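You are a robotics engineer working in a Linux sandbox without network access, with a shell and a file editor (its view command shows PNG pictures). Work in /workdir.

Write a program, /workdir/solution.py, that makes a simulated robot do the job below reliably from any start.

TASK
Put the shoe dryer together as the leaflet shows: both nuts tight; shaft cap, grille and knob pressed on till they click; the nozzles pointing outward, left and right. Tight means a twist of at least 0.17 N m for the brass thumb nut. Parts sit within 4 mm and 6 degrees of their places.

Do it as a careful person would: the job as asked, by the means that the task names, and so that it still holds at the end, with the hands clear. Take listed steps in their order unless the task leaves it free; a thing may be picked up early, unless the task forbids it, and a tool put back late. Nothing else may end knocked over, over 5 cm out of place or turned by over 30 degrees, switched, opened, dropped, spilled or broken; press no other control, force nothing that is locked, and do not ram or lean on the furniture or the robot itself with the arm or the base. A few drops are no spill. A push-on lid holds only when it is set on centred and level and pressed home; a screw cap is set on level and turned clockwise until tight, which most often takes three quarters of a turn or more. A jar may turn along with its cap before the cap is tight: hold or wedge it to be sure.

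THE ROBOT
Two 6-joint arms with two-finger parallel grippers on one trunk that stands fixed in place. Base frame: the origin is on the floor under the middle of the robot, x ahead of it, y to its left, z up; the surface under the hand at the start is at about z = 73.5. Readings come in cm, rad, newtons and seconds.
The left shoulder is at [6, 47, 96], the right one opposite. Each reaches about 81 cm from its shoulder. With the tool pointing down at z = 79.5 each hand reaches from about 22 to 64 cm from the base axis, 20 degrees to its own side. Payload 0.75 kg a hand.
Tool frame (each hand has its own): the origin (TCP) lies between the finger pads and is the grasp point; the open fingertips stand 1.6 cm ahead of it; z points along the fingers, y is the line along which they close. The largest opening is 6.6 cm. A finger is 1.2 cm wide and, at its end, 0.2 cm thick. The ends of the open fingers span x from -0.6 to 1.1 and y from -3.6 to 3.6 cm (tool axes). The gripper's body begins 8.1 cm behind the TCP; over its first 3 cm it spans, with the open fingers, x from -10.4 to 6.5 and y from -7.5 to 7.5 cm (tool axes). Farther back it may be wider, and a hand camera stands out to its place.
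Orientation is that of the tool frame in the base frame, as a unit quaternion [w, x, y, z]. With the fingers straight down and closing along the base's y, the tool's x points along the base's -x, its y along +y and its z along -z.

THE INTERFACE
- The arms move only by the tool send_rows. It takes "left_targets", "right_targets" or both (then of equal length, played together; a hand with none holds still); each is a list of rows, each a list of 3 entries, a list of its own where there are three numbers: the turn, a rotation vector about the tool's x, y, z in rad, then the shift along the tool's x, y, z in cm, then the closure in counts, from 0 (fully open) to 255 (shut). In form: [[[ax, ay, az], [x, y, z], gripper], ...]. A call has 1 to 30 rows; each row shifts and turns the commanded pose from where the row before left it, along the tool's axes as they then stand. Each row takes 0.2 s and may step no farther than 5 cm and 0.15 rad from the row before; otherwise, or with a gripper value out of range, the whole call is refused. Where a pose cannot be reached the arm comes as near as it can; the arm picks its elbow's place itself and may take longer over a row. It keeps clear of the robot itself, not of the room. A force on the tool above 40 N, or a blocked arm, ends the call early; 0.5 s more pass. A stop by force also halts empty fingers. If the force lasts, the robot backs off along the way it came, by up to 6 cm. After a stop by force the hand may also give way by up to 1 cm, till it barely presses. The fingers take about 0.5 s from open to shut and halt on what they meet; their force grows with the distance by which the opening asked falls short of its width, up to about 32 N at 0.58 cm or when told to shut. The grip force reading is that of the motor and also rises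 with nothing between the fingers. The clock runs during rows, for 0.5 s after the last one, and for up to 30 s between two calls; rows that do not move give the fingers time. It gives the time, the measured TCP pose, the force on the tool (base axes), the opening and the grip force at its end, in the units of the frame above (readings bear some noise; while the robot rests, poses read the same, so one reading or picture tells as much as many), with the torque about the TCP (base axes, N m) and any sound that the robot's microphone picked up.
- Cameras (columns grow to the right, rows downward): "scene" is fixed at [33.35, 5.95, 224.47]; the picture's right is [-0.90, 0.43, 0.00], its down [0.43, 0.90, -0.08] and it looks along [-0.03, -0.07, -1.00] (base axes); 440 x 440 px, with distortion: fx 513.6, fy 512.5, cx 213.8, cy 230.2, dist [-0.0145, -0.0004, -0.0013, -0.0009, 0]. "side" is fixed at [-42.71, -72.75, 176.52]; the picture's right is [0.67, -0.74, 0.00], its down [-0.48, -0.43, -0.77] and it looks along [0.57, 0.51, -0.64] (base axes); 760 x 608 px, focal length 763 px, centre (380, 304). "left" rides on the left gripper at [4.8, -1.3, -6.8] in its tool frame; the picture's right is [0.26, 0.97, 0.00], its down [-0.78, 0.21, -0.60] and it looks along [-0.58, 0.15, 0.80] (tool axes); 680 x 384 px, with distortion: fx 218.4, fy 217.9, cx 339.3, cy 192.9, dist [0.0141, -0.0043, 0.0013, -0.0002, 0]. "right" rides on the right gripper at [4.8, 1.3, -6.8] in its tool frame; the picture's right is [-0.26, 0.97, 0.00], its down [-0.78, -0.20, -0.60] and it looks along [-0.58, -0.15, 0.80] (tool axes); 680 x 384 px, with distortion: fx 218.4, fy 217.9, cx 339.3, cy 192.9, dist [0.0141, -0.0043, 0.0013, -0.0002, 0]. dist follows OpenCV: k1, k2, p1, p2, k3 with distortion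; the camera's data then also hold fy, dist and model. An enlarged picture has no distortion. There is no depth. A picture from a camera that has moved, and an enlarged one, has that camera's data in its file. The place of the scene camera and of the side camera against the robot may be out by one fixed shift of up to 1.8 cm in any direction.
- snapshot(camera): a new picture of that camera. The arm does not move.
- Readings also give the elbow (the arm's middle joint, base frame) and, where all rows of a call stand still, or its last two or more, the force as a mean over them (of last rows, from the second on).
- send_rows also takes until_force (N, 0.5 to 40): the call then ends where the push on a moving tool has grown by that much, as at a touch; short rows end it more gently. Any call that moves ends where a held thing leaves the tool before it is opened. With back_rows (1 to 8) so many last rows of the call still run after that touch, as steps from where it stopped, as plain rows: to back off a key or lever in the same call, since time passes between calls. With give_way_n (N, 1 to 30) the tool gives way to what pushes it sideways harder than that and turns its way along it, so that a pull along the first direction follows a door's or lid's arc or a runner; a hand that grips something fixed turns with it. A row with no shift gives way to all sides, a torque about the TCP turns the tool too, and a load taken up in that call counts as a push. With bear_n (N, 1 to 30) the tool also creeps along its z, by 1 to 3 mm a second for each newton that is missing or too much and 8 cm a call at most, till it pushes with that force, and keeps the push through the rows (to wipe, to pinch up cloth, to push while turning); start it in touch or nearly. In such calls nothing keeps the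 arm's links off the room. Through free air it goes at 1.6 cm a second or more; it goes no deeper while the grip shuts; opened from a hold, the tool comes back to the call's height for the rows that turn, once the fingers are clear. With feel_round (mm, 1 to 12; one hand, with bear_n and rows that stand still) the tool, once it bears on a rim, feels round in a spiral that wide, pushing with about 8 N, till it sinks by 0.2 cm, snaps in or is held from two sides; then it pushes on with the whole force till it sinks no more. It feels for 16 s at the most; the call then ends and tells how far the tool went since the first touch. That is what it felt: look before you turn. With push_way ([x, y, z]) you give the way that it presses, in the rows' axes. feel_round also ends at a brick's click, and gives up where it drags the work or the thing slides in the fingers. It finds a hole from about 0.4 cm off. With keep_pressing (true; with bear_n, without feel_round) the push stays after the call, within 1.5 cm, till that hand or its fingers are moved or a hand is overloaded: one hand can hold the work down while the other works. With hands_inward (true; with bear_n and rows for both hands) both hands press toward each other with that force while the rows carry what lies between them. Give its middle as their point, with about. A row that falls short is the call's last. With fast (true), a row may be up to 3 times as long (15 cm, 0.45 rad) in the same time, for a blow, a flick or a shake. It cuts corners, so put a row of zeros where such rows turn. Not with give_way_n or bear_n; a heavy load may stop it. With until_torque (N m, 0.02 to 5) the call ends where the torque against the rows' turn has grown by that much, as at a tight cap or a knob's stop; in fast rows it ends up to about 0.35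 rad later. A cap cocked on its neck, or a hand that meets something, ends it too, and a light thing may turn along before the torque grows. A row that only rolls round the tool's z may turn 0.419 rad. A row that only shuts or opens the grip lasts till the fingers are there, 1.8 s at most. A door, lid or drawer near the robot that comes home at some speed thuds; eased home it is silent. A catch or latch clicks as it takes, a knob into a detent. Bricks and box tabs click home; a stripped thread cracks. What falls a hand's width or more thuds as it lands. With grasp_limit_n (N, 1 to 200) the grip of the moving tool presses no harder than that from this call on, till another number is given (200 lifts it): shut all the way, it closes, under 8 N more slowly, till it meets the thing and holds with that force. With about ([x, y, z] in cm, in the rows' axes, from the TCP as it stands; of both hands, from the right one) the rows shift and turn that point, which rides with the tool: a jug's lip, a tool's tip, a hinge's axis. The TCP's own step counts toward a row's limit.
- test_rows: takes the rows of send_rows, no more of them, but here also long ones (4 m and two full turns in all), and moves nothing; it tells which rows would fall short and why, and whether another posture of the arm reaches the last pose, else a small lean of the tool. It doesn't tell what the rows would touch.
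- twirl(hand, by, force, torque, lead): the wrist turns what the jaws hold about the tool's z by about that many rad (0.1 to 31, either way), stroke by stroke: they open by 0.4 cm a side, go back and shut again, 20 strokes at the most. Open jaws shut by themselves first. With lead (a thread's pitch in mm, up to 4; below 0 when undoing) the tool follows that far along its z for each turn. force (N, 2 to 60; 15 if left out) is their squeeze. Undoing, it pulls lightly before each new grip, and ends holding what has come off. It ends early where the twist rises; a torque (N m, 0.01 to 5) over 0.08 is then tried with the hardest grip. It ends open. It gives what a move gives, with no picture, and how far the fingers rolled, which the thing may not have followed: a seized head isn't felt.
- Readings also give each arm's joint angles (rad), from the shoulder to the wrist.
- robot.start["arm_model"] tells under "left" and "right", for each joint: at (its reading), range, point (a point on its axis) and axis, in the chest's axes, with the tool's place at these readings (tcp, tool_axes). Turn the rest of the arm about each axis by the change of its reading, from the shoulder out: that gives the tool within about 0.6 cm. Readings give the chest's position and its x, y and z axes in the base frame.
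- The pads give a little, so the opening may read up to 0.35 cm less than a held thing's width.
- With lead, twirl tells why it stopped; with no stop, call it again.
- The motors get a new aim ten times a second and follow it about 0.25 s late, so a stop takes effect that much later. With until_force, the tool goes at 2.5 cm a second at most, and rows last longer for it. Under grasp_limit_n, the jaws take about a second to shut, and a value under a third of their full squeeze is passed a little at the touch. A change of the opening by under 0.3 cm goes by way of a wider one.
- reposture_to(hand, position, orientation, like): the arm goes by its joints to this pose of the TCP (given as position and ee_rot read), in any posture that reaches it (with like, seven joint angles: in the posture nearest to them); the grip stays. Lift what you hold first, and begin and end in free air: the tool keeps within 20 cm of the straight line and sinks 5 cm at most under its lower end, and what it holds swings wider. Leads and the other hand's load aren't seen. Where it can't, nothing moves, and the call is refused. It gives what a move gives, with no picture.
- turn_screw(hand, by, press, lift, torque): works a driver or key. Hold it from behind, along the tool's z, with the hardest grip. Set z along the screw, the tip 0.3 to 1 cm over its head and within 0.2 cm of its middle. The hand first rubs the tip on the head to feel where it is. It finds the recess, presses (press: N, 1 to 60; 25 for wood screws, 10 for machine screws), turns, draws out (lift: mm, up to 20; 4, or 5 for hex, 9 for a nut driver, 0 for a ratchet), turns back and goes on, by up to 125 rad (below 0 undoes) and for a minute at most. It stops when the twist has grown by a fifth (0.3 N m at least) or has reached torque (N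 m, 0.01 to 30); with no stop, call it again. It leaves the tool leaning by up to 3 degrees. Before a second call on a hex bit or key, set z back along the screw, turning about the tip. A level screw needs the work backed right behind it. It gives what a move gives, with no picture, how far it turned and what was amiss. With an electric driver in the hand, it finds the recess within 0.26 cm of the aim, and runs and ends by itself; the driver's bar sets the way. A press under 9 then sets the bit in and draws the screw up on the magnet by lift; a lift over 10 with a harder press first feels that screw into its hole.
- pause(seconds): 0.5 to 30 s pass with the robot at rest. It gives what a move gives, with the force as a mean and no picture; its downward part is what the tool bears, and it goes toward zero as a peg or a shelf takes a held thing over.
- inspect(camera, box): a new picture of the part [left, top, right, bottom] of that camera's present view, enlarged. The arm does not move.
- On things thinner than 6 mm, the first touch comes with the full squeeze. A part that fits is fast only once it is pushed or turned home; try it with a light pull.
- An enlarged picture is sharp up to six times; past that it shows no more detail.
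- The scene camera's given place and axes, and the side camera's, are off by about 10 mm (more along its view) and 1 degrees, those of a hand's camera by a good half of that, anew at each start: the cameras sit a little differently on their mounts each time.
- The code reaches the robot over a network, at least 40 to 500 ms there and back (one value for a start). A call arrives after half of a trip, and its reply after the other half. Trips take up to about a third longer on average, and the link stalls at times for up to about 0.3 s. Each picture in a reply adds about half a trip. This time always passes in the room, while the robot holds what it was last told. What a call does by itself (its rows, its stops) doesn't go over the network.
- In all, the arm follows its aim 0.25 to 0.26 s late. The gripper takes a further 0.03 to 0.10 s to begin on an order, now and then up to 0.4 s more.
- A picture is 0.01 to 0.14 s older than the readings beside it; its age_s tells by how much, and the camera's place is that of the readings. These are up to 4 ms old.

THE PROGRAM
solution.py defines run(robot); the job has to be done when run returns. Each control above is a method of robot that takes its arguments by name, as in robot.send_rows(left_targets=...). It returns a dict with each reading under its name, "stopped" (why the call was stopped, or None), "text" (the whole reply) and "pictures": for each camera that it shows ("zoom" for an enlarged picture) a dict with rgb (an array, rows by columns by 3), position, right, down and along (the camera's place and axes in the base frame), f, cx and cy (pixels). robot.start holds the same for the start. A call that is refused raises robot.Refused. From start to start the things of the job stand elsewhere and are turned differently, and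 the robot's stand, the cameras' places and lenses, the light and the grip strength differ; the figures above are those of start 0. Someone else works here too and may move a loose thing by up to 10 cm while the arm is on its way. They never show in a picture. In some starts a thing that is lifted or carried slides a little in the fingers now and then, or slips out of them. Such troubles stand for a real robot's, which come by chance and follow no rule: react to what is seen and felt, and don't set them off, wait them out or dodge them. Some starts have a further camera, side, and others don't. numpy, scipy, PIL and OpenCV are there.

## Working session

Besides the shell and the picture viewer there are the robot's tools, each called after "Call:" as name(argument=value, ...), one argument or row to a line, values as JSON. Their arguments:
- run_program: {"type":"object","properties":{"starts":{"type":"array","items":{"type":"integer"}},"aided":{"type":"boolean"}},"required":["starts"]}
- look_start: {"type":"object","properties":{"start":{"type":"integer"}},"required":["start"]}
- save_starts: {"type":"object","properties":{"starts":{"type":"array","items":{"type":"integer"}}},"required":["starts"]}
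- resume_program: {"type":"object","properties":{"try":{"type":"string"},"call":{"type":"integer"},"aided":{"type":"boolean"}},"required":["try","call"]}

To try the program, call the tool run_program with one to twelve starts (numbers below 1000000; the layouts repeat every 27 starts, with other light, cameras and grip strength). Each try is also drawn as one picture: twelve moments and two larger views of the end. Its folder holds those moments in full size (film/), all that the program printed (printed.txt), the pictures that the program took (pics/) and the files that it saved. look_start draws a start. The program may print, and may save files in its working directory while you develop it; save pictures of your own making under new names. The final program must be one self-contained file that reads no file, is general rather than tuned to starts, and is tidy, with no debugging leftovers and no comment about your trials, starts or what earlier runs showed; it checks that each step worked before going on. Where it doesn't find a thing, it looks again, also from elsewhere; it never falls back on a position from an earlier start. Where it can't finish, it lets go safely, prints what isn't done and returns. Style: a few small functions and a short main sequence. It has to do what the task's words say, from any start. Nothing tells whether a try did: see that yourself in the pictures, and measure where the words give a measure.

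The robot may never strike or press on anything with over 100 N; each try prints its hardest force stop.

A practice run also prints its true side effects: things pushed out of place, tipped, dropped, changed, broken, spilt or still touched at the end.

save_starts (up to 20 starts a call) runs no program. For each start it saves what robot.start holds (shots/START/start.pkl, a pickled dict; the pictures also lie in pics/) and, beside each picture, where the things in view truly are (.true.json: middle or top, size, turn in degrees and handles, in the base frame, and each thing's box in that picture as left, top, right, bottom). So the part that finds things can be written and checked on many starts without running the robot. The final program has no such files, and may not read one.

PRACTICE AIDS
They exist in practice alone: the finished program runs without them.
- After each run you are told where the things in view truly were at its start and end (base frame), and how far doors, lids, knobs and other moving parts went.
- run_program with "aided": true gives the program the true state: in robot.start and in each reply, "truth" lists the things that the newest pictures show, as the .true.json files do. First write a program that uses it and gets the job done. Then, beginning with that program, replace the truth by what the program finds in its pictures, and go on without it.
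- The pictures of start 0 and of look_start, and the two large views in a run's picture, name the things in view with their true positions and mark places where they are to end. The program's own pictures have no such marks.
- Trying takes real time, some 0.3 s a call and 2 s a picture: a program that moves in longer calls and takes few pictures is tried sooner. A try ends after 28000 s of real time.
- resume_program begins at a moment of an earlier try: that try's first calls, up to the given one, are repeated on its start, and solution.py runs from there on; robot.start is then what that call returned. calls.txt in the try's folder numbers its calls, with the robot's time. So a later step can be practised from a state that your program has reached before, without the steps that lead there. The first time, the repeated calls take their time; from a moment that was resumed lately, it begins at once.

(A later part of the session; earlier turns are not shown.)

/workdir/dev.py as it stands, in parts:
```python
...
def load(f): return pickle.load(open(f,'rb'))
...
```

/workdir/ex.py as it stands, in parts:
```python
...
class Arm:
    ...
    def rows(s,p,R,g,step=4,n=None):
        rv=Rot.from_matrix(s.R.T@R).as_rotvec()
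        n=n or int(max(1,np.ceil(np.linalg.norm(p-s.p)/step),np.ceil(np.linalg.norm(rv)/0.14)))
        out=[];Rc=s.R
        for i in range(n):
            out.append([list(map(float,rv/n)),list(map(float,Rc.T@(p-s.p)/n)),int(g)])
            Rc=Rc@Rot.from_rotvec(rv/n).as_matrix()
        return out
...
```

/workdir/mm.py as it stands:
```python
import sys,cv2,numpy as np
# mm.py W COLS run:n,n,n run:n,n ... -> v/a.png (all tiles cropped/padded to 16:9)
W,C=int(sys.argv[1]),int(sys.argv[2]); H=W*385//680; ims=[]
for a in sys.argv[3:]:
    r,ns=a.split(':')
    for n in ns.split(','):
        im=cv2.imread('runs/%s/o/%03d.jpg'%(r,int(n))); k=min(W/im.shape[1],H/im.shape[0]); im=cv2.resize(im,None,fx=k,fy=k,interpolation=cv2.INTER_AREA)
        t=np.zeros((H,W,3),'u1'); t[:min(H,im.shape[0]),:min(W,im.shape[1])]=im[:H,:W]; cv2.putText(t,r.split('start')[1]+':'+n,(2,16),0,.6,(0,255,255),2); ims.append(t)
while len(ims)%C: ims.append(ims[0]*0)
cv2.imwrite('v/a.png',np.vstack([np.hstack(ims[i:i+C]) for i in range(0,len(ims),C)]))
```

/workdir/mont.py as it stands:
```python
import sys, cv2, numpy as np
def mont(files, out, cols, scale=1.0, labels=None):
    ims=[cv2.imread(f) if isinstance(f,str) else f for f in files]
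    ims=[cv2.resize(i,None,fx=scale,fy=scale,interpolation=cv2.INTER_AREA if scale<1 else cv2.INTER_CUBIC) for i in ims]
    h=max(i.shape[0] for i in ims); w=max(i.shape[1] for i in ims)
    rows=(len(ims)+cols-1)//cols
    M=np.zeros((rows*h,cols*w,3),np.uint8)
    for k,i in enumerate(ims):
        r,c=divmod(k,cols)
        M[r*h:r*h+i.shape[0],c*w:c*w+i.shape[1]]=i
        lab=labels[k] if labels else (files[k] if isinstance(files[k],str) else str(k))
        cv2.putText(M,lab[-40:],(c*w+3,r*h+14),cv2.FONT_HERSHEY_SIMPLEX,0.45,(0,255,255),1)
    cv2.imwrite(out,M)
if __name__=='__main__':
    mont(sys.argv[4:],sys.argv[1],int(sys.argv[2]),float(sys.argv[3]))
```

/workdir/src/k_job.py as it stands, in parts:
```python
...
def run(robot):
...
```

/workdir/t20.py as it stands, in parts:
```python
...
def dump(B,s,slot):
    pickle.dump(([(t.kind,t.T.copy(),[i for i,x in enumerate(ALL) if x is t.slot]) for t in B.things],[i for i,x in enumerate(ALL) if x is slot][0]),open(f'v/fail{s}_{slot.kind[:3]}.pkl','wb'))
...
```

View /workdir/v/a.png

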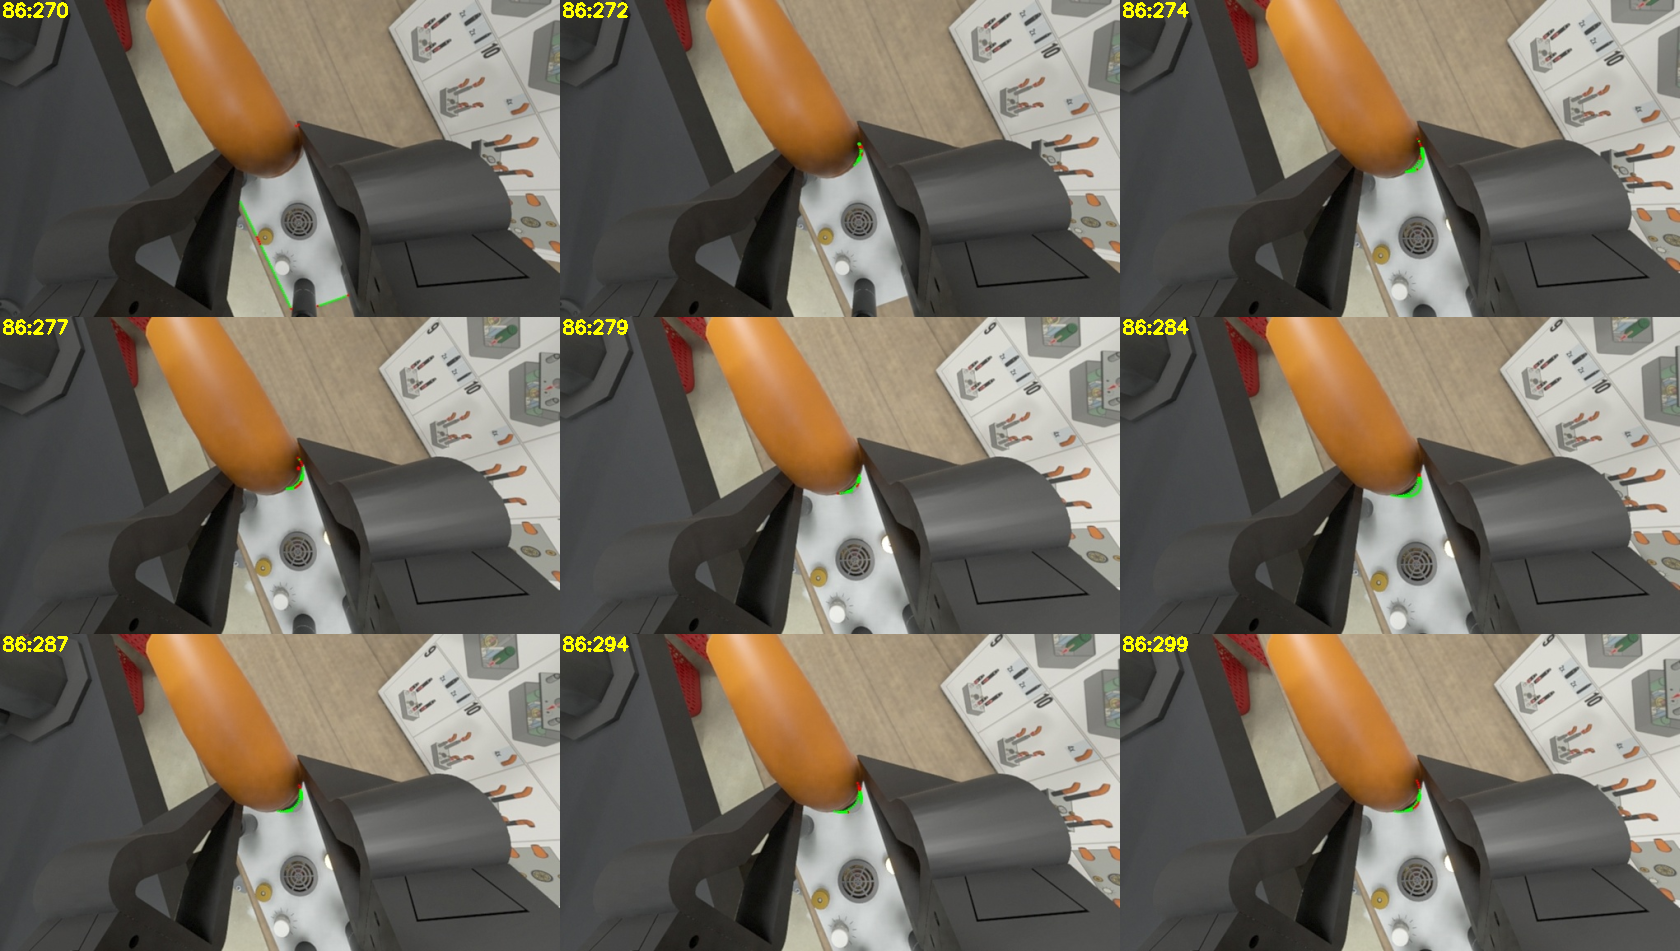

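```bash
cd /workdir && sed -n '1468,1775p' runs/032_start86/log.txt | tr '\n' '~' | sed 's/~     \[o/ [o/g' | tr '~' '\n' | grep -v "^   ease\|travel\|found" | cut -c1-140 | awk '!/^      +[0-9]+ \[|lower/ || NR%3==0' | head -120
```

```text
MOVE nozzle right True 5.5 [ 47.7  -53.27  75.82] [ 0.37  0.6  -0.71] [40.13  7.93 92.  ]
  track nozzle 0.71 128 [ 0.22 -0.03  0.07] [0.35 0.63 0.37] [o307] c1299
  track nozzle 0.68 128 [-0.11  0.01  0.01] [-0.01  0.11  0.27] [o308] c1301
  at pick [-0.12  0.12 -0.05]
  hold 0.66 108 3.26 [-0.03  0.17 -0.14 -0.73  0.83  0.81] [o309] c1308
  housing 0.0 0 [0. 0. 0.] [0. 0. 0.] [o310] c1311
  hold 0.66 110 3.26 [-0.05 -0.02  0.17 -0.4  -1.64  0.03] [o311] c1312
  seat 0.62 148 [-0.    0.45  0.  ] load off [ 0.29 -0.27  3.34 -0.34 -0.33  0.03] [o312] c1312
  hold 0.67 109 3.26 [-0.03 -0.01  0.06 -0.08 -0.73 -0.16] [o313] c1314
  seat 0.62 142 [-0.02  0.4  -0.13] load off [-0.16  0.1   3.13  0.33 -0.3   0.16] [o314] c1314
      1 [-0.15  0.1 ] 0.69 [1.4 1.1 1.6] [-0.41  0.42 -0.19] [0. 0.]
      4 [ 0.06 -0.  ] 0.35 [1.  1.1 1.7] [-0.59  0.44 -0.12] [0. 0.]
      7 [ 0.04 -0.06] -0.1 [0.  0.6 1.1] [-0.55  0.29  0.  ] [0. 0.]
      10 [0.09 0.14] -0.13 [1.3 2.1 6.5] [-1.17  0.69 -0.17] [0. 0.]
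   lower [-0.   -0.    1.88] [1.  3.  5.2]
   press 6 1.74 [-0.3  1.9  0.8] [-0.05  1.09 -0.16 -0.28 -0.2   0.25]
   press 8 1.18 [0.9 1.8 3.5] [ 0.01  1.45  0.03 -0.29  0.49  0.16]
   press 10 0.99 [2.2 2.3 8.8] [ 0.03  1.94  0.42 -0.62  0.65  0.75]
   press 12 0.94 [ 0.2  0.7 10. ] [-0.07  2.21  0.45 -0.14  0.67  0.29]
  hold 0.67 105 3.26 [ -0.14   0.06  -0.04  -0.93 -13.18  -1.18] [o315] c1332
   in 1.06 [-0.12 -0.21  0.97]
  housing 0.0 0 [0. 0. 0.] [0. 0. 0.] [o316] c1334
  hold 0.7 106 3.26 [-0.03 -0.04  0.07 -0.05  0.57 -0.16] [o317] c1335
  seat 0.21 175 [0. 0. 0.] load off [-0.35  0.31  4.8  10.82 -6.43  2.66] [o318] c1335
  hold 0.73 105 3.26 [-0.    0.01  0.03 -0.17 -0.28 -0.13] [o319] c1337
  seat 0.33 152 [0.36 0.41 0.08] load off [-0.35 -0.23  3.29  0.41 -0.96  0.29] [o320] c1337
      2 [-0.24 -0.06] 0.53 [-4.7 -6.3 -1.4] [-0.19  0.8  -0.24] [-0.04 -0.04]
      5 [-0.06 -0.  ] 0.09 [-4.2 -4.3 -1.7] [-0.16  0.4  -0.07] [-0.04 -0.04]
      8 [0.13 0.04] 0.05 [0.5 3.3 1.6] [-0.36  0.54 -0.06] [-0.04 -0.04]
   lower [-0.   -0.    1.42] [2.8 5.  1.5]
   lower [-0.03 -0.05  0.13] [3.1 5.5 1.2]
   lower [-0.05 -0.06 -0.3 ] [2.8 4.6 0.9]
   lower [-0.01 -0.03 -0.66] [3.9 3.3 1.3]
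   lower [-0.01  0.01 -0.94] [2.6 3.8 0.9]
  hold 0.65 79 3.26 [ 0.01 -0.03 -0.04  0.5   0.21 -0.17] [o321] c1360
   in -0.9 [0.01 0.   1.  ]
  housing 0.85 29 [-0.08  0.22  0.08] [ 0.02 -0.04  0.13] [o322] c1364
  track nozzle 0.26 123 [-0.89 -1.42  0.66] [  0.15   1.21 -15.78] [o323] c1365
Trouble: the nozzle is not to be seen in its place
  housing 0.66 166 [0.06 0.35 0.01] [-0.01 -0.49  0.4 ] [o324] c1367
  track nozzle 0.22 132 [-0.37  0.76  0.01] [-2.56 -1.36 14.37] [o325] c1368
  housing 0.66 242 [-0.03  0.06 -0.01] [-0.01 -0.    0.14] [o327] c1382
  AUDIT long tube [41.8  9.9 88.3] 19 2.4 [o328] c1382
MOVE nozzle right True 8.2 [ 41.94 -42.65  75.31] [ 0.55 -0.32 -0.77] [40.11  8.18 92.  ]
  track nozzle 0.73 143 [-0.14 -0.32 -0.08] [0.52 2.93 1.06] [o329] c1384
  track nozzle 0.71 143 [-0.01  0.02 -0.02] [-0.1  -0.1   0.21] [o330] c1386
  at pick [-0.09 -0.05 -0.03]
  hold 0.68 115 3.28 [-0.02  0.11 -0.19 -0.54 -0.16  1.2 ] [o331] c1392
  housing 0.63 62 [-1.03 -0.08 -0.31] [-0.13 -0.08  0.01] [o332] c1394
  hold 0.71 116 3.28 [-0.06 -0.11 -0.    1.7  -0.9  -0.15] [o333] c1395
  seat 0.0 0 [0. 0. 0.] load off [-0.06 -0.22  4.09 -1.3   0.98  0.47] [o334] c1395
  hold 0.72 115 3.28 [-0.02 -0.   -0.03  0.54 -0.57 -0.44] [o335] c1397
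  seat 0.87 150 [-0.05  0.08  0.  ] load off [ 0.16  0.05  2.98 -0.23  0.51  1.13] [o336] c1397
      1 [0.1 0. ] 0.53 [4.3 7.  0.2] [ 0.17 -0.45 -0.98] [0. 0.]
      4 [-0.1   0.06] 0.55 [ 1.2  3.4 -0.2] [-0.07 -0.56 -0.57] [0. 0.]
      7 [0.01 0.13] 0.43 [3.6 5.5 0.9] [-0.39 -0.23 -0.67] [0. 0.]
      10 [ 0.04 -0.08] -0.28 [ 0.9  3.3 -0.5] [-0.18 -0.28 -0.85] [0. 0.]
      13 [ 0.09 -0.1 ] -0.28 [ 1.8  0.6 -0.5] [-0.45 -0.12 -0.55] [0. 0.]
      16 [-0.01  0.05] -0.18 [-1.1 -3.3 -0.8] [-0.66 -0.07 -0.37] [0. 0.]
      19 [0.02 0.06] -0.49 [ 1.6  4.9 -0.1] [-0.93  0.08 -0.42] [0. 0.]
   lower [ 0.01 -0.07  0.98] [2.  3.5 1.2]
   lower [-0.02 -0.17  0.52] [-1.7 -4.2 -0.5]
   lower [ 0.02 -0.06  0.31] [1.4 1.5 1.3]
   lower [ 0.01 -0.02 -0.04] [0.2 0.2 1.1]
   lower [ 0.01 -0.03 -0.51] [ 0.6 -0.3  0.9]
  hold 0.73 111 3.28 [ 0.02  0.01  0.    0.15  0.21 -0.05] [o337] c1433
   in -0.8 [-0.01 -0.03  1.  ]
  housing 0.86 84 [-0.01 -0.01  0.02] [0.03 0.   0.08] [o338] c1437
  track nozzle 0.24 90 [0.55 0.05 0.78] [ -1.45   1.57 -21.38] [o339] c1438
Trouble: the nozzle is not to be seen in its place
  housing 0.72 153 [ 0.   -0.07  0.04] [-0.09 -0.46  0.24] [o340] c1441
  track nozzle 0.23 127 [-0.27  0.54  0.06] [-2.24 -1.93  3.99] [o341] c1442
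  housing 0.64 242 [ 0.    0.11 -0.01] [-0.01 -0.    0.05] [o343] c1456
  AUDIT long tube [41.9 10.  88.2] 20 2.6
  AUDIT nozzle [40.7  3.8 82.4] 155 3.8 [o344] c1456
MOVE nozzle right True 12.1 [ 56.16 -41.09  76.99] [-0.12  0.72 -0.68] [40.06  8.13 92.  ]
  track nozzle 0.69 143 [-0.03  0.22  0.04] [ 3.31 -2.02 -2.54] [o345] c1458
  track nozzle 0.69 144 [ 0.05 -0.03 -0.  ] [-0.    0.28 -0.14] [o346] c1460
  at pick [-0.08  0.11 -0.01]
  hold 0.47 125 3.26 [ 0.43 -0.35  0.32  0.21  2.55  5.  ] [o347] c1466
  housing 0.74 60 [ 0.   -0.02 -0.  ] [-0.04 -0.02 -0.03] [o348] c1470
  hold 0.55 130 3.26 [-0.18 -0.26 -0.11  1.92 -2.15  2.14] [o349] c1471
  seat 0.31 117 [ 0.39 -0.42  0.01] load off [-0.87  0.45  4.15  0.21  1.98 -0.03] [o350] c1471
  hold 0.52 131 3.26 [-0.02 -0.06  0.01  1.01 -0.21  0.16] [o351] c1473
  seat 0.32 156 [ 0.36 -0.12 -0.01] load off [ 0.18 -0.4   2.72 -0.23 -0.31  0.63] [o352] c1473
      1 [ 0.25 -0.47] 0.45 [-1.6 -3.2 -1.2] [ 0.27  0.43 -0.48] [0. 0.]
      4 [-0.01  0.01] 1.3 [-1.9 -2.8 -0.7] [-0.84  0.87 -0.21] [0. 0.]
      7 [-0.01  0.03] 0.84 [1.3 2.7 0.8] [-1.12  0.93 -0.2 ] [0. 0.]
      10 [-0.04  0.02] 0.31 [-1.2  0.5  1.3] [-0.46  0.4  -0.55] [0. 0.]
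      13 [ 0.05 -0.05] -0.12 [-0.5 -0.3  0.4] [-0.44  0.31 -0.56] [0. 0.]
   lower [-0.   -0.    1.85] [0.  0.3 1.3]
   lower [0.09 0.13 0.47] [1.  2.  1.4]
   lower [ 0.08  0.06 -0.15] [0.1 0.  0.5]
   lower [ 0.12  0.13 -0.54] [-0.8  1.1  1.5]
  hold 0.52 102 3.26 [ 0.03  0.02  0.03 -0.35  0.6   0.34] [o353] c1499
   in -0.87 [ 0.01 -0.02  1.  ]
    TEXT 1501 heard: thud
  housing 0.78 93 [ 0.02  0.03 -0.02] [-0.05 -0.02 -0.14] [o354] c1503
  track nozzle 0.28 119 [-0.19  0.8   0.94] [-2.27 -0.94  1.51] [o355] c1504
Trouble: the nozzle is not to be seen in its place
  housing 0.79 136 [ 0.14 -0.    0.01] [-0.11 -0.52  0.23] [o356] c1507
  track nozzle 0.23 128 [-0.22  0.52 -0.02] [-1.94 -2.16  2.57] [o357] c1508
  housing 0.65 241 [-0.08  0.11 -0.01] [-0.01 -0.   -0.04] [o359] c1522
  AUDIT long tube [42.  10.  88.2] 21 2.6
  AUDIT nozzle [40.6  3.8 82.4] 155 3.8 [o360] c1522
MOVE nozzle right True 15.8 [ 59.51 -19.83  76.64] [-0.06  0.76 -0.65] [40.12  8.14 92.  ]
  track nozzle 0.71 102 [-0.4   0.28  0.19] [ 1.9   1.23 -0.42] [o361] c1524
  track nozzle 0.73 102 [ 0.1  -0.05  0.09] [-0.44 -0.19  2.5 ] [o362] c1526
  at pick [ 0.    0.06 -0.09]
  hold 0.41 86 3.29 [-0.13  0.05 -0.28  0.84  0.65 -1.06] [o363] c1532
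  housing 0.0 0 [0. 0. 0.] [0. 0. 0.] [o364] c1535
  hold 0.45 86 3.26 [-0.03 -0.01  0.02  0.22 -0.43 -0.44] [o365] c1536
  seat 0.12 150 [0. 0. 0.] load off [ 0.19  0.12  5.05 -1.42 -1.35  0.07] [o366] c1536
Trouble: the long tube is not on its spigot
  hold 0.42 84 3.26 [ 0.05  0.   -0.01  0.09  0.47  0.21] [o367] c1539
   lower [-0.07  0.02  0.57] [-3.6  0.   1.4]
   lower [0.14 0.1  0.42] [-5.  -1.   8.6]
  track nozzle 0.7 125 [ 0.44  0.39 -0.47] [-0.59  0.49  1.74] [o368] c1548
  housing 0.44 265 [-0.07  0.07 -0.  ] [-0.41 -0.22 -0.05] [o369] c1551
  track long tube 0.12 280 [-0.02 -0.18 -0.01] [-0.49 -0.5   0.01] [o370] c1552
```

```bash
cd /workdir && cat nz2.py; python nz2.py 032 | head -70; cat dev.py | head -40
```

```text
import sys,re,glob,numpy as np
for f in sorted(sum([glob.glob('runs/%s_start*/log.txt'%a) for a in sys.argv[1:]],[])):
    blocks=re.split(r'(?m)^(?=MOVE)',open(f).read())
    for b in blocks:
        if b.startswith('MOVE nozzle'):
            l=b.splitlines()[0]; v=[np.array(x.split(),float) for x in re.findall(r'\[(.*?)\]',l)]
            h=re.search(r'hold (\S+) \S+ (\S+) \[(.*?)\]',b); tr=re.findall('Trouble: (.*)',b)
            tag='DOWN' if ' False ' in l else 'OFFTUBE' if v[0][2]>84 else ''
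            if tag: print(f.split('/')[1],tag,l.split()[2],l.split()[4],'lean',round(np.degrees(np.arccos(-v[1][2]))),'goal z',v[2][2],h and (h[2],np.round(np.array(h[3].split(),float),1)[:3].tolist()),tr[:1])
032_start159 OFFTUBE right 4.5 lean 14 goal z 92.0 ('3.23', [0.4, 0.0, -0.3]) []
032_start81 OFFTUBE left 4.7 lean 0 goal z 92.0 None ['the nozzle is not where it was']
032_start84 OFFTUBE left 4.7 lean 0 goal z 86.0 ('3.2', [0.0, 0.0, -0.3]) []
032_start87 OFFTUBE right 6.5 lean 22 goal z 86.0 ('3.22', [0.0, -0.0, -0.1]) []
032_start91 OFFTUBE left 6.1 lean 14 goal z 92.0 ('3.29', [0.1, 0.0, -0.2]) []
032_start91 OFFTUBE left 6.7 lean 38 goal z 86.0 ('3.2', [0.0, 0.0, -0.2]) []
032_start98 DOWN right 9.7 lean 0 goal z 73.5 ('3.2', [-0.1, 0.1, -0.2]) []
import sys,pickle,glob,time,os
sys.path.insert(0,'/workdir')
from mont import mont
PAR={}
def P(n,v): return PAR.setdefault(n,v)
for f in sorted(glob.glob('/workdir/src/[a-y]_*.py')): exec(compile(open(f).read(),f,'exec'))
np.set_printoptions(precision=2,suppress=True,linewidth=200)
def quat(q): return Rotation.from_quat([q[1],q[2],q[3],q[0]]).as_matrix()
def campose(p):
    u,_,v=np.linalg.svd(np.c_[p['right'],p['down'],p['along']]); return pose(p['position'],u@v)
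def load(f): return pickle.load(open(f,'rb'))
def overlay(view,shape,T,col=(0,255,0),im=None,gamma=0.7):
    if im is None: im=(255*(view.rgb[:,:,::-1]/255.)**gamma).astype('u1').copy()
    rows=view.visible(shape,T,3000)
    if len(rows):
        _,at,n=view.project(rows,T); d,s=view.nearest_edges(at,n,rows[:,6],3)
        for a,dd,ss in zip(at,d,s): cv2.circle(im,tuple(np.round(a*4).astype(int)),3,col if abs(dd)<1.5 and ss>.25 else (0,0,255),-1,cv2.LINE_AA,2)
    return im
def merge(tiles,k=3):
    f=tiles[0]['f']; n=440*k
    cx=max(t['cx'] for t in tiles); cy=max(t['cy'] for t in tiles); rgb=np.zeros((n,n,3),'u1')
    for t in tiles:
        s=f/t['f']; M=np.array([[s,0,cx-s*t['cx']],[0,s,cy-s*t['cy']]])
        cv2.warpAffine(t['rgb'],M,(n,n),rgb,cv2.INTER_LINEAR,cv2.BORDER_TRANSPARENT)
    return dict(tiles[0],rgb=rgb,f=f,cx=cx,cy=cy)
import json
def pic(f):
    p=json.load(open(f[:-4]+'.json')); p={k:(np.array(v) if isinstance(v,list) else v) for k,v in p.items()}; p['rgb']=cv2.imread(f)[:,:,::-1]; return p
def survey(s): return load(glob.glob(f'/workdir/runs/*_start{s}/survey.pkl')[0])
NAMES={'dryer housing':'housing','dryer lid':'lid','yellow fan wheel':'fan','red shaft cap':'cap','blue filter':'filter','green charcoal pot':'pot','long air tube':'long tube','short air tube':'short tube','orange nozzle':'nozzle'}
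def truths(tr):
    out={}
    for t in tr:
        if t['name'] not in NAMES: continue
        k=NAMES[t['name']]; T=flat(*t['centre'][:2],t['foot_top_z'][0],t.get('yaw',0)*DEG)
        if k=='nozzle' and t.get('tilt',0)<5: T=T@pose((-1.4,0,0))
        out[(k,)+tuple(np.round(t['centre'],0))]=(k,T,t)
    return list(out.values())
def scene_view(s):
    d=survey(s); m=merge(d['tiles']); V=View(m,campose(m)); tr=truths(d['truth'])
```

```bash
cd /workdir && cat > nz3.py <<'E'
import sys,re,glob,numpy as np
kind=sys.argv[1]; rows=[]
for f in sorted(sum([glob.glob('runs/%s_start*/log.txt'%a) for a in sys.argv[2:]],[])):
    blocks=re.split(r'(?m)^(?=MOVE)',open(f).read().replace('\n     [o',' [o'))
    for b in blocks:
        if b.startswith('MOVE '+kind) and ' True ' in b.splitlines()[0]:
            b=b.split('Trouble')[0]+''.join(re.findall('Trouble.*',b)[:1])
            l=b.splitlines()[0]; v=[np.array(x.split(),float) for x in re.findall(r'\[(.*?)\]',l)]
            att=len(re.findall(r'(?m)^      0 \[',b)); first=b.split('\n      0 [')[0]
            seats=re.findall(r'seat (\S+) (\d+) \[(.*?)\].*\[o(\d+)\]',first)
            hunches=len(set(re.findall(r'(?m)^ +\d+ \[.*(\[[^\[]*\])$',b)))-1
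            tr=re.findall('Trouble: (.*)',b)
            if seats: rows.append((att,hunches,f.split('/')[1],seats[-1][0],seats[-1][1],seats[-1][3],round(np.degrees(np.arccos(-v[1][2]))),v[2][2],l.split()[-14] if 0 else '',tr[:1]))
import collections
print(len(rows),collections.Counter(r[0] for r in rows),collections.Counter(min(r[1],5) for r in rows))
for r in sorted(rows,reverse=True)[:int(28)]: print(*r)
import pickle; pickle.dump(rows,open('v/rows.pkl','wb'))
E
python nz3.py nozzle 029 030 032
```

```text
120 Counter({1: 100, 2: 8, 3: 6, 7: 3, 6: 1, 0: 1, 5: 1}) Counter({0: 99, 5: 8, 1: 5, 4: 3, 3: 2, 2: 2, -1: 1})
7 18 032_start91 0.69 100 314 0 86.0  []
7 0 032_start81 0.76 146 336 40 92.0  ['the nozzle does not go in']
7 0 032_start81 0.0 0 290 24 92.0  ['the nozzle does not go in']
6 16 032_start86 0.81 153 274 38 92.0  ['the nozzle does not go in']
5 7 032_start93 0.71 90 252 46 86.0  []
3 8 030_start43 0.56 107 312 50 86.0  ['the nozzle has swung round in the fingers']
3 7 032_start81 0.95 140 253 30 92.0  ['the nozzle does not sit right']
3 6 030_start41 0.5 141 276 26 86.0  []
3 6 030_start29 0.42 154 328 31 86.0  []
3 5 032_start156 0.76 43 254 30 86.0  []
3 3 030_start29 0.28 116 234 14 92.0  ['the nozzle does not sit right']
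2 4 030_start43 0.59 115 335 46 86.0  []
2 4 030_start36 0.84 164 296 31 92.0  []
2 4 029_start46 0.31 134 300 8 86.0  ['the nozzle does not sit right']
2 3 029_start46 0.64 210 262 24 92.0  []
2 2 032_start87 0.76 21 235 37 92.0  []
2 1 032_start86 0.62 142 314 45 92.0  ['the nozzle is not to be seen in its place']
2 1 030_start52 0.57 102 273 20 92.0  []
2 0 029_start46 0.71 70 240 57 92.0  ['the nozzle is not to be seen in its place']
1 2 030_start43 0.74 102 290 8 86.0  []
1 1 032_start156 0.67 125 226 45 92.0  ['the long tube is not on its spigot']
1 1 030_start43 0.73 92 362 50 86.0  []
1 1 030_start41 0.68 118 297 30 86.0  []
1 0 032_start98 0.8 152 392 0 92.0  []
1 0 032_start98 0.75 115 381 31 86.0  []
1 0 032_start98 0.63 13 407 14 86.0  []
1 0 032_start98 0.6 121 370 39 92.0  []
1 0 032_start96 0.84 90 292 34 92.0  []
```

```bash
cd /workdir && rm -f v/a.png && python mm.py 420 4 032_start91:314 032_start93:252 030_start43:312 032_start81:253 030_start41:276 030_start29:328,234 032_start156:254 030_start43:335 030_start36:296 029_start46:300,262 032_start87:235 032_start86:314 030_start52:273 029_start46:240 032_start98:392,381,407,370 && ls -la v/a.png
```

```text
-rw-r--r-- 1 agent agent 2656279 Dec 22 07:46 v/a.png
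```

View /workdir/v/a.png

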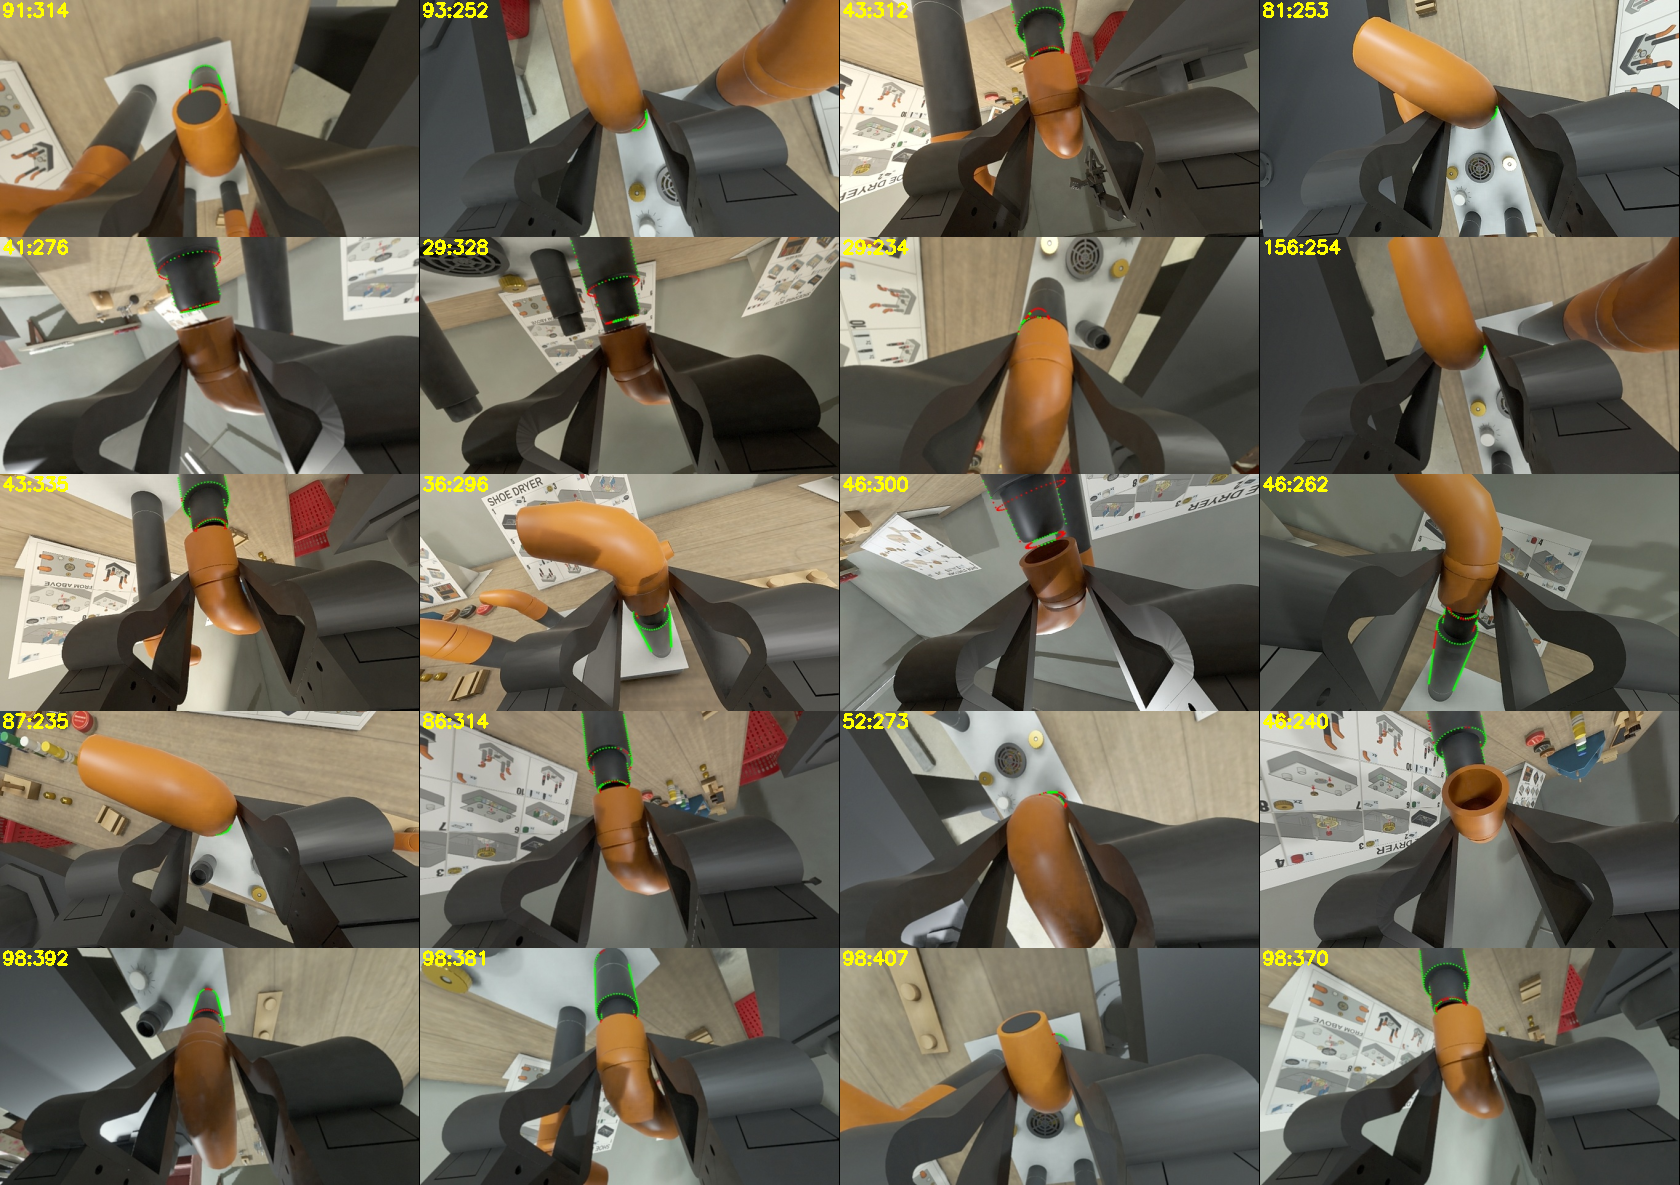

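```bash
cd /workdir && cat > nz4.py <<'E'
import sys,re,glob,numpy as np,collections
for kind in ('nozzle','long tube','short tube','pot','fan','filter','nut','lid'):
  ins=[];pr=[];th=[]
  for f in sorted(sum([glob.glob('runs/%s_start*/log.txt'%a) for a in sys.argv[1:]],[])):
    for b in re.split(r'(?m)^(?=MOVE)',open(f).read().replace('\n     [o',' [o')):
        if b.startswith('MOVE '+kind) and ' True ' in b.splitlines()[0]:
            ok='Trouble' not in b.split('== done')[0].split('TIGHTEN')[0]
            b=b.split('Trouble')[0].split('== done')[0].split('TIGHTEN')[0]
            atts=re.split(r'(?m)^(?=      0 \[)',b)[1:]
            for k,a in enumerate(atts):
                st=re.findall(r'(?m)^ +\d+ \[.*?\] (\S+) \[.*?\] \[.*?\] (\[.*\])',a)
                t=[float(st[i][0]) for i in range(len(st)-1) if st[i][1]!=st[i+1][1]]
                p=re.findall(r'press (\d+) (\S+)',a); i=re.findall(r'   in (\S+)',a)
                good=ok and k==len(atts)-1
                if good and i: ins.append(float(i[-1]))
                if p: pr.append((f.split('/')[1][4:].replace('start',''),'OK' if good else 'no',p[0][1],p[-1][0],p[-1][1],i))
                if t: th.append((t[0],len(t),'OK' if good else 'no'))
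  print(kind,len(ins),'in',np.quantile(ins,[0,.05,.5,.95,1]).round(2))
  if kind in('nozzle','long tube','short tube'):
    for p in pr: print('  ',*p)
    print('  touches',th)
E
python nz4.py 029 030 032
```

```text
nozzle 92 in [-0.2  -0.15  0.    0.13  0.29]
   46 no 1.54 12 1.46 ['1.07']
   46 no 1.0 12 0.68 ['0.68']
   47 no 0.3 12 0.29 ['0.24']
   29 no 0.65 12 0.61 ['0.61']
   41 OK 0.24 6 0.24 ['0.29']
   86 no 1.74 12 0.94 ['1.06']
   93 no 1.88 12 1.86 ['1.87']
  touches [(-0.04, 3, 'no'), (-0.28, 4, 'no'), (-0.25, 3, 'no'), (0.1, 4, 'no'), (0.22, 2, 'no'), (-0.0, 4, 'no'), (0.07, 4, 'no'), (0.07, 2, 'no'), (-0.22, 1, 'OK'), (-0.09, 2, 'OK'), (0.01, 4, 'no'), (-0.01, 4, 'no'), (0.02, 2, 'no'), (-0.09, 2, 'OK'), (-0.07, 1, 'OK'), (-0.19, 1, 'no'), (-0.22, 1, 'no'), (-0.24, 3, 'no'), (-0.26, 2, 'no'), (0.22, 3, 'no'), (-0.03, 4, 'no'), (-0.01, 2, 'no'), (0.06, 4, 'no'), (0.09, 2, 'no'), (0.04, 3, 'no'), (-0.02, 4, 'no'), (0.04, 2, 'no'), (-0.2, 1, 'no'), (-0.18, 2, 'no'), (-0.2, 4, 'no'), (-0.16, 4, 'no'), (-0.18, 2, 'no'), (-0.25, 3, 'no'), (-0.28, 3, 'no'), (-0.23, 2, 'no'), (-0.36, 2, 'no'), (-0.37, 3, 'no'), (-0.39, 2, 'no')]
long tube 45 in [-0.25 -0.2  -0.04  0.03  0.04]
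  touches [(-0.26, 10, 'no'), (-0.25, 4, 'OK'), (-0.06, 10, 'no'), (-0.13, 6, 'OK'), (-0.19, 7, 'no'), (0.18, 4, 'OK'), (-0.03, 1, 'OK')]
short tube 46 in [-0.16 -0.1  -0.01  0.08  0.1 ]
  touches [(-0.23, 2, 'OK')]
pot 52 in [-0.05 -0.02  0.08  0.26  0.41]
fan 26 in [-0.1  -0.09 -0.01  0.03  0.05]
filter 57 in [0.05 0.06 0.23 0.37 0.44]
nut 49 in [-0.04 -0.02  0.04  0.16  0.19]
lid 25 in [-0.09 -0.08 -0.01  0.17  0.27]
```

```bash
cd /workdir && rm -f v/a.png && python - <<'E'
import pickle,subprocess
rows=[r for r in pickle.load(open('v/rows.pkl','rb')) if r[0]==1 and r[1]==0]
print(len(rows))
subprocess.run(['python','mm.py','170','10']+['%s:%s'%(r[2],r[5]) for r in rows])
E
ls -la v/a.png
```

```text
96
-rw-r--r-- 1 agent agent 2600980 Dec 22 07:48 v/a.png
```

View /workdir/v/a.png

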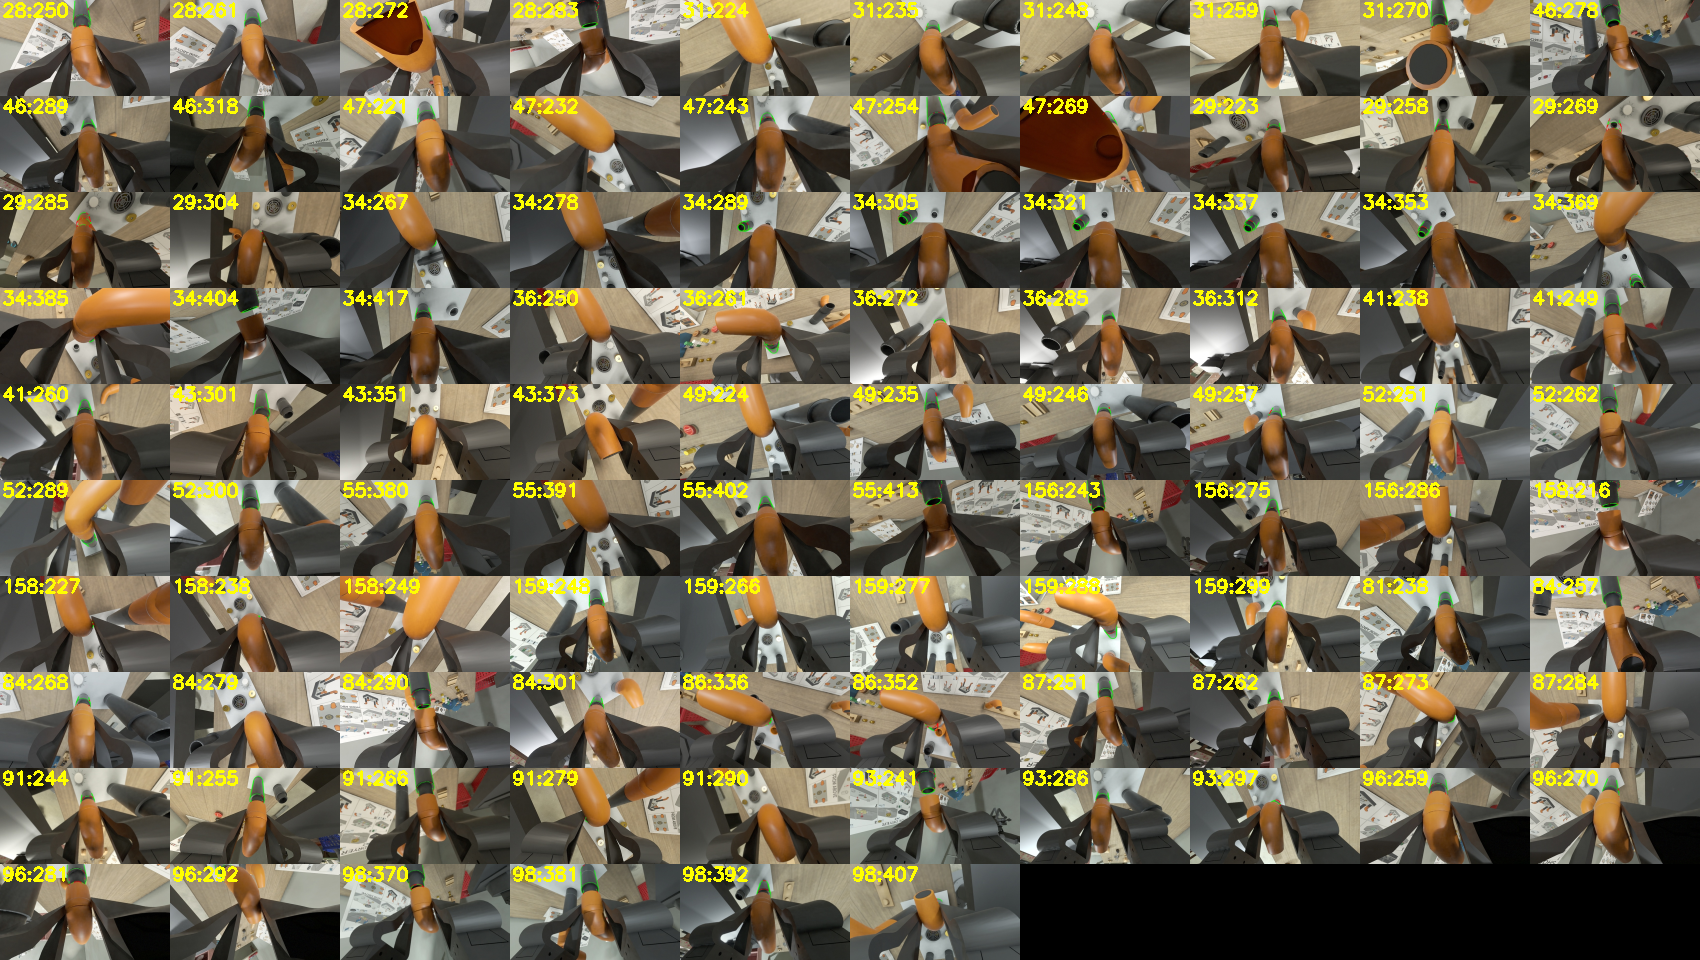

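```bash
cd /workdir && rm -f v/a.png && python - <<'E'
import cv2,numpy as np
ims=[]
for r,n in (('030_start41',276),('030_start29',328),('029_start46',300),('032_start86',314),('030_start43',312),('029_start46',262)):
    im=cv2.imread('runs/%s/o/%03d.jpg'%(r,n)); print(im.shape)
    c=im[0:190,230:420] if n!=262 else im[170:360,230:420]
    ims.append(cv2.resize((255*(c/255.)**0.7).astype('u1'),None,fx=2.9,fy=2.9,interpolation=cv2.INTER_CUBIC))
cv2.imwrite('v/a.png',np.vstack([np.hstack(ims[:3]),np.hstack(ims[3:])]))
E
python - <<'E'
import json,glob
for t in json.load(open(glob.glob('/workdir/shots/0/pics/*scene*.true.json')[0])):
    if 'tube' in t['name'] or 'nozzle' in t['name']: print(t)
E
ls runs/032_start86 runs/032_start86/pics | head -20
```

```text
(385, 680, 3)
(385, 680, 3)
(385, 680, 3)
(385, 680, 3)
(385, 680, 3)
(385, 680, 3)
runs/032_start86:
calls.txt
film
film.png
log.txt
o
over0.pkl
over1.pkl
over2.pkl
pics
printed.txt
solution.py
st_survey.pkl

runs/032_start86/pics:
000_left.json
000_left.png
000_right.json
000_right.png
000_scene.jsonTraceback (most recent call last):
  File "<stdin>", line 3, in <module>
TypeError: string indices must be integers, not 'str'
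```

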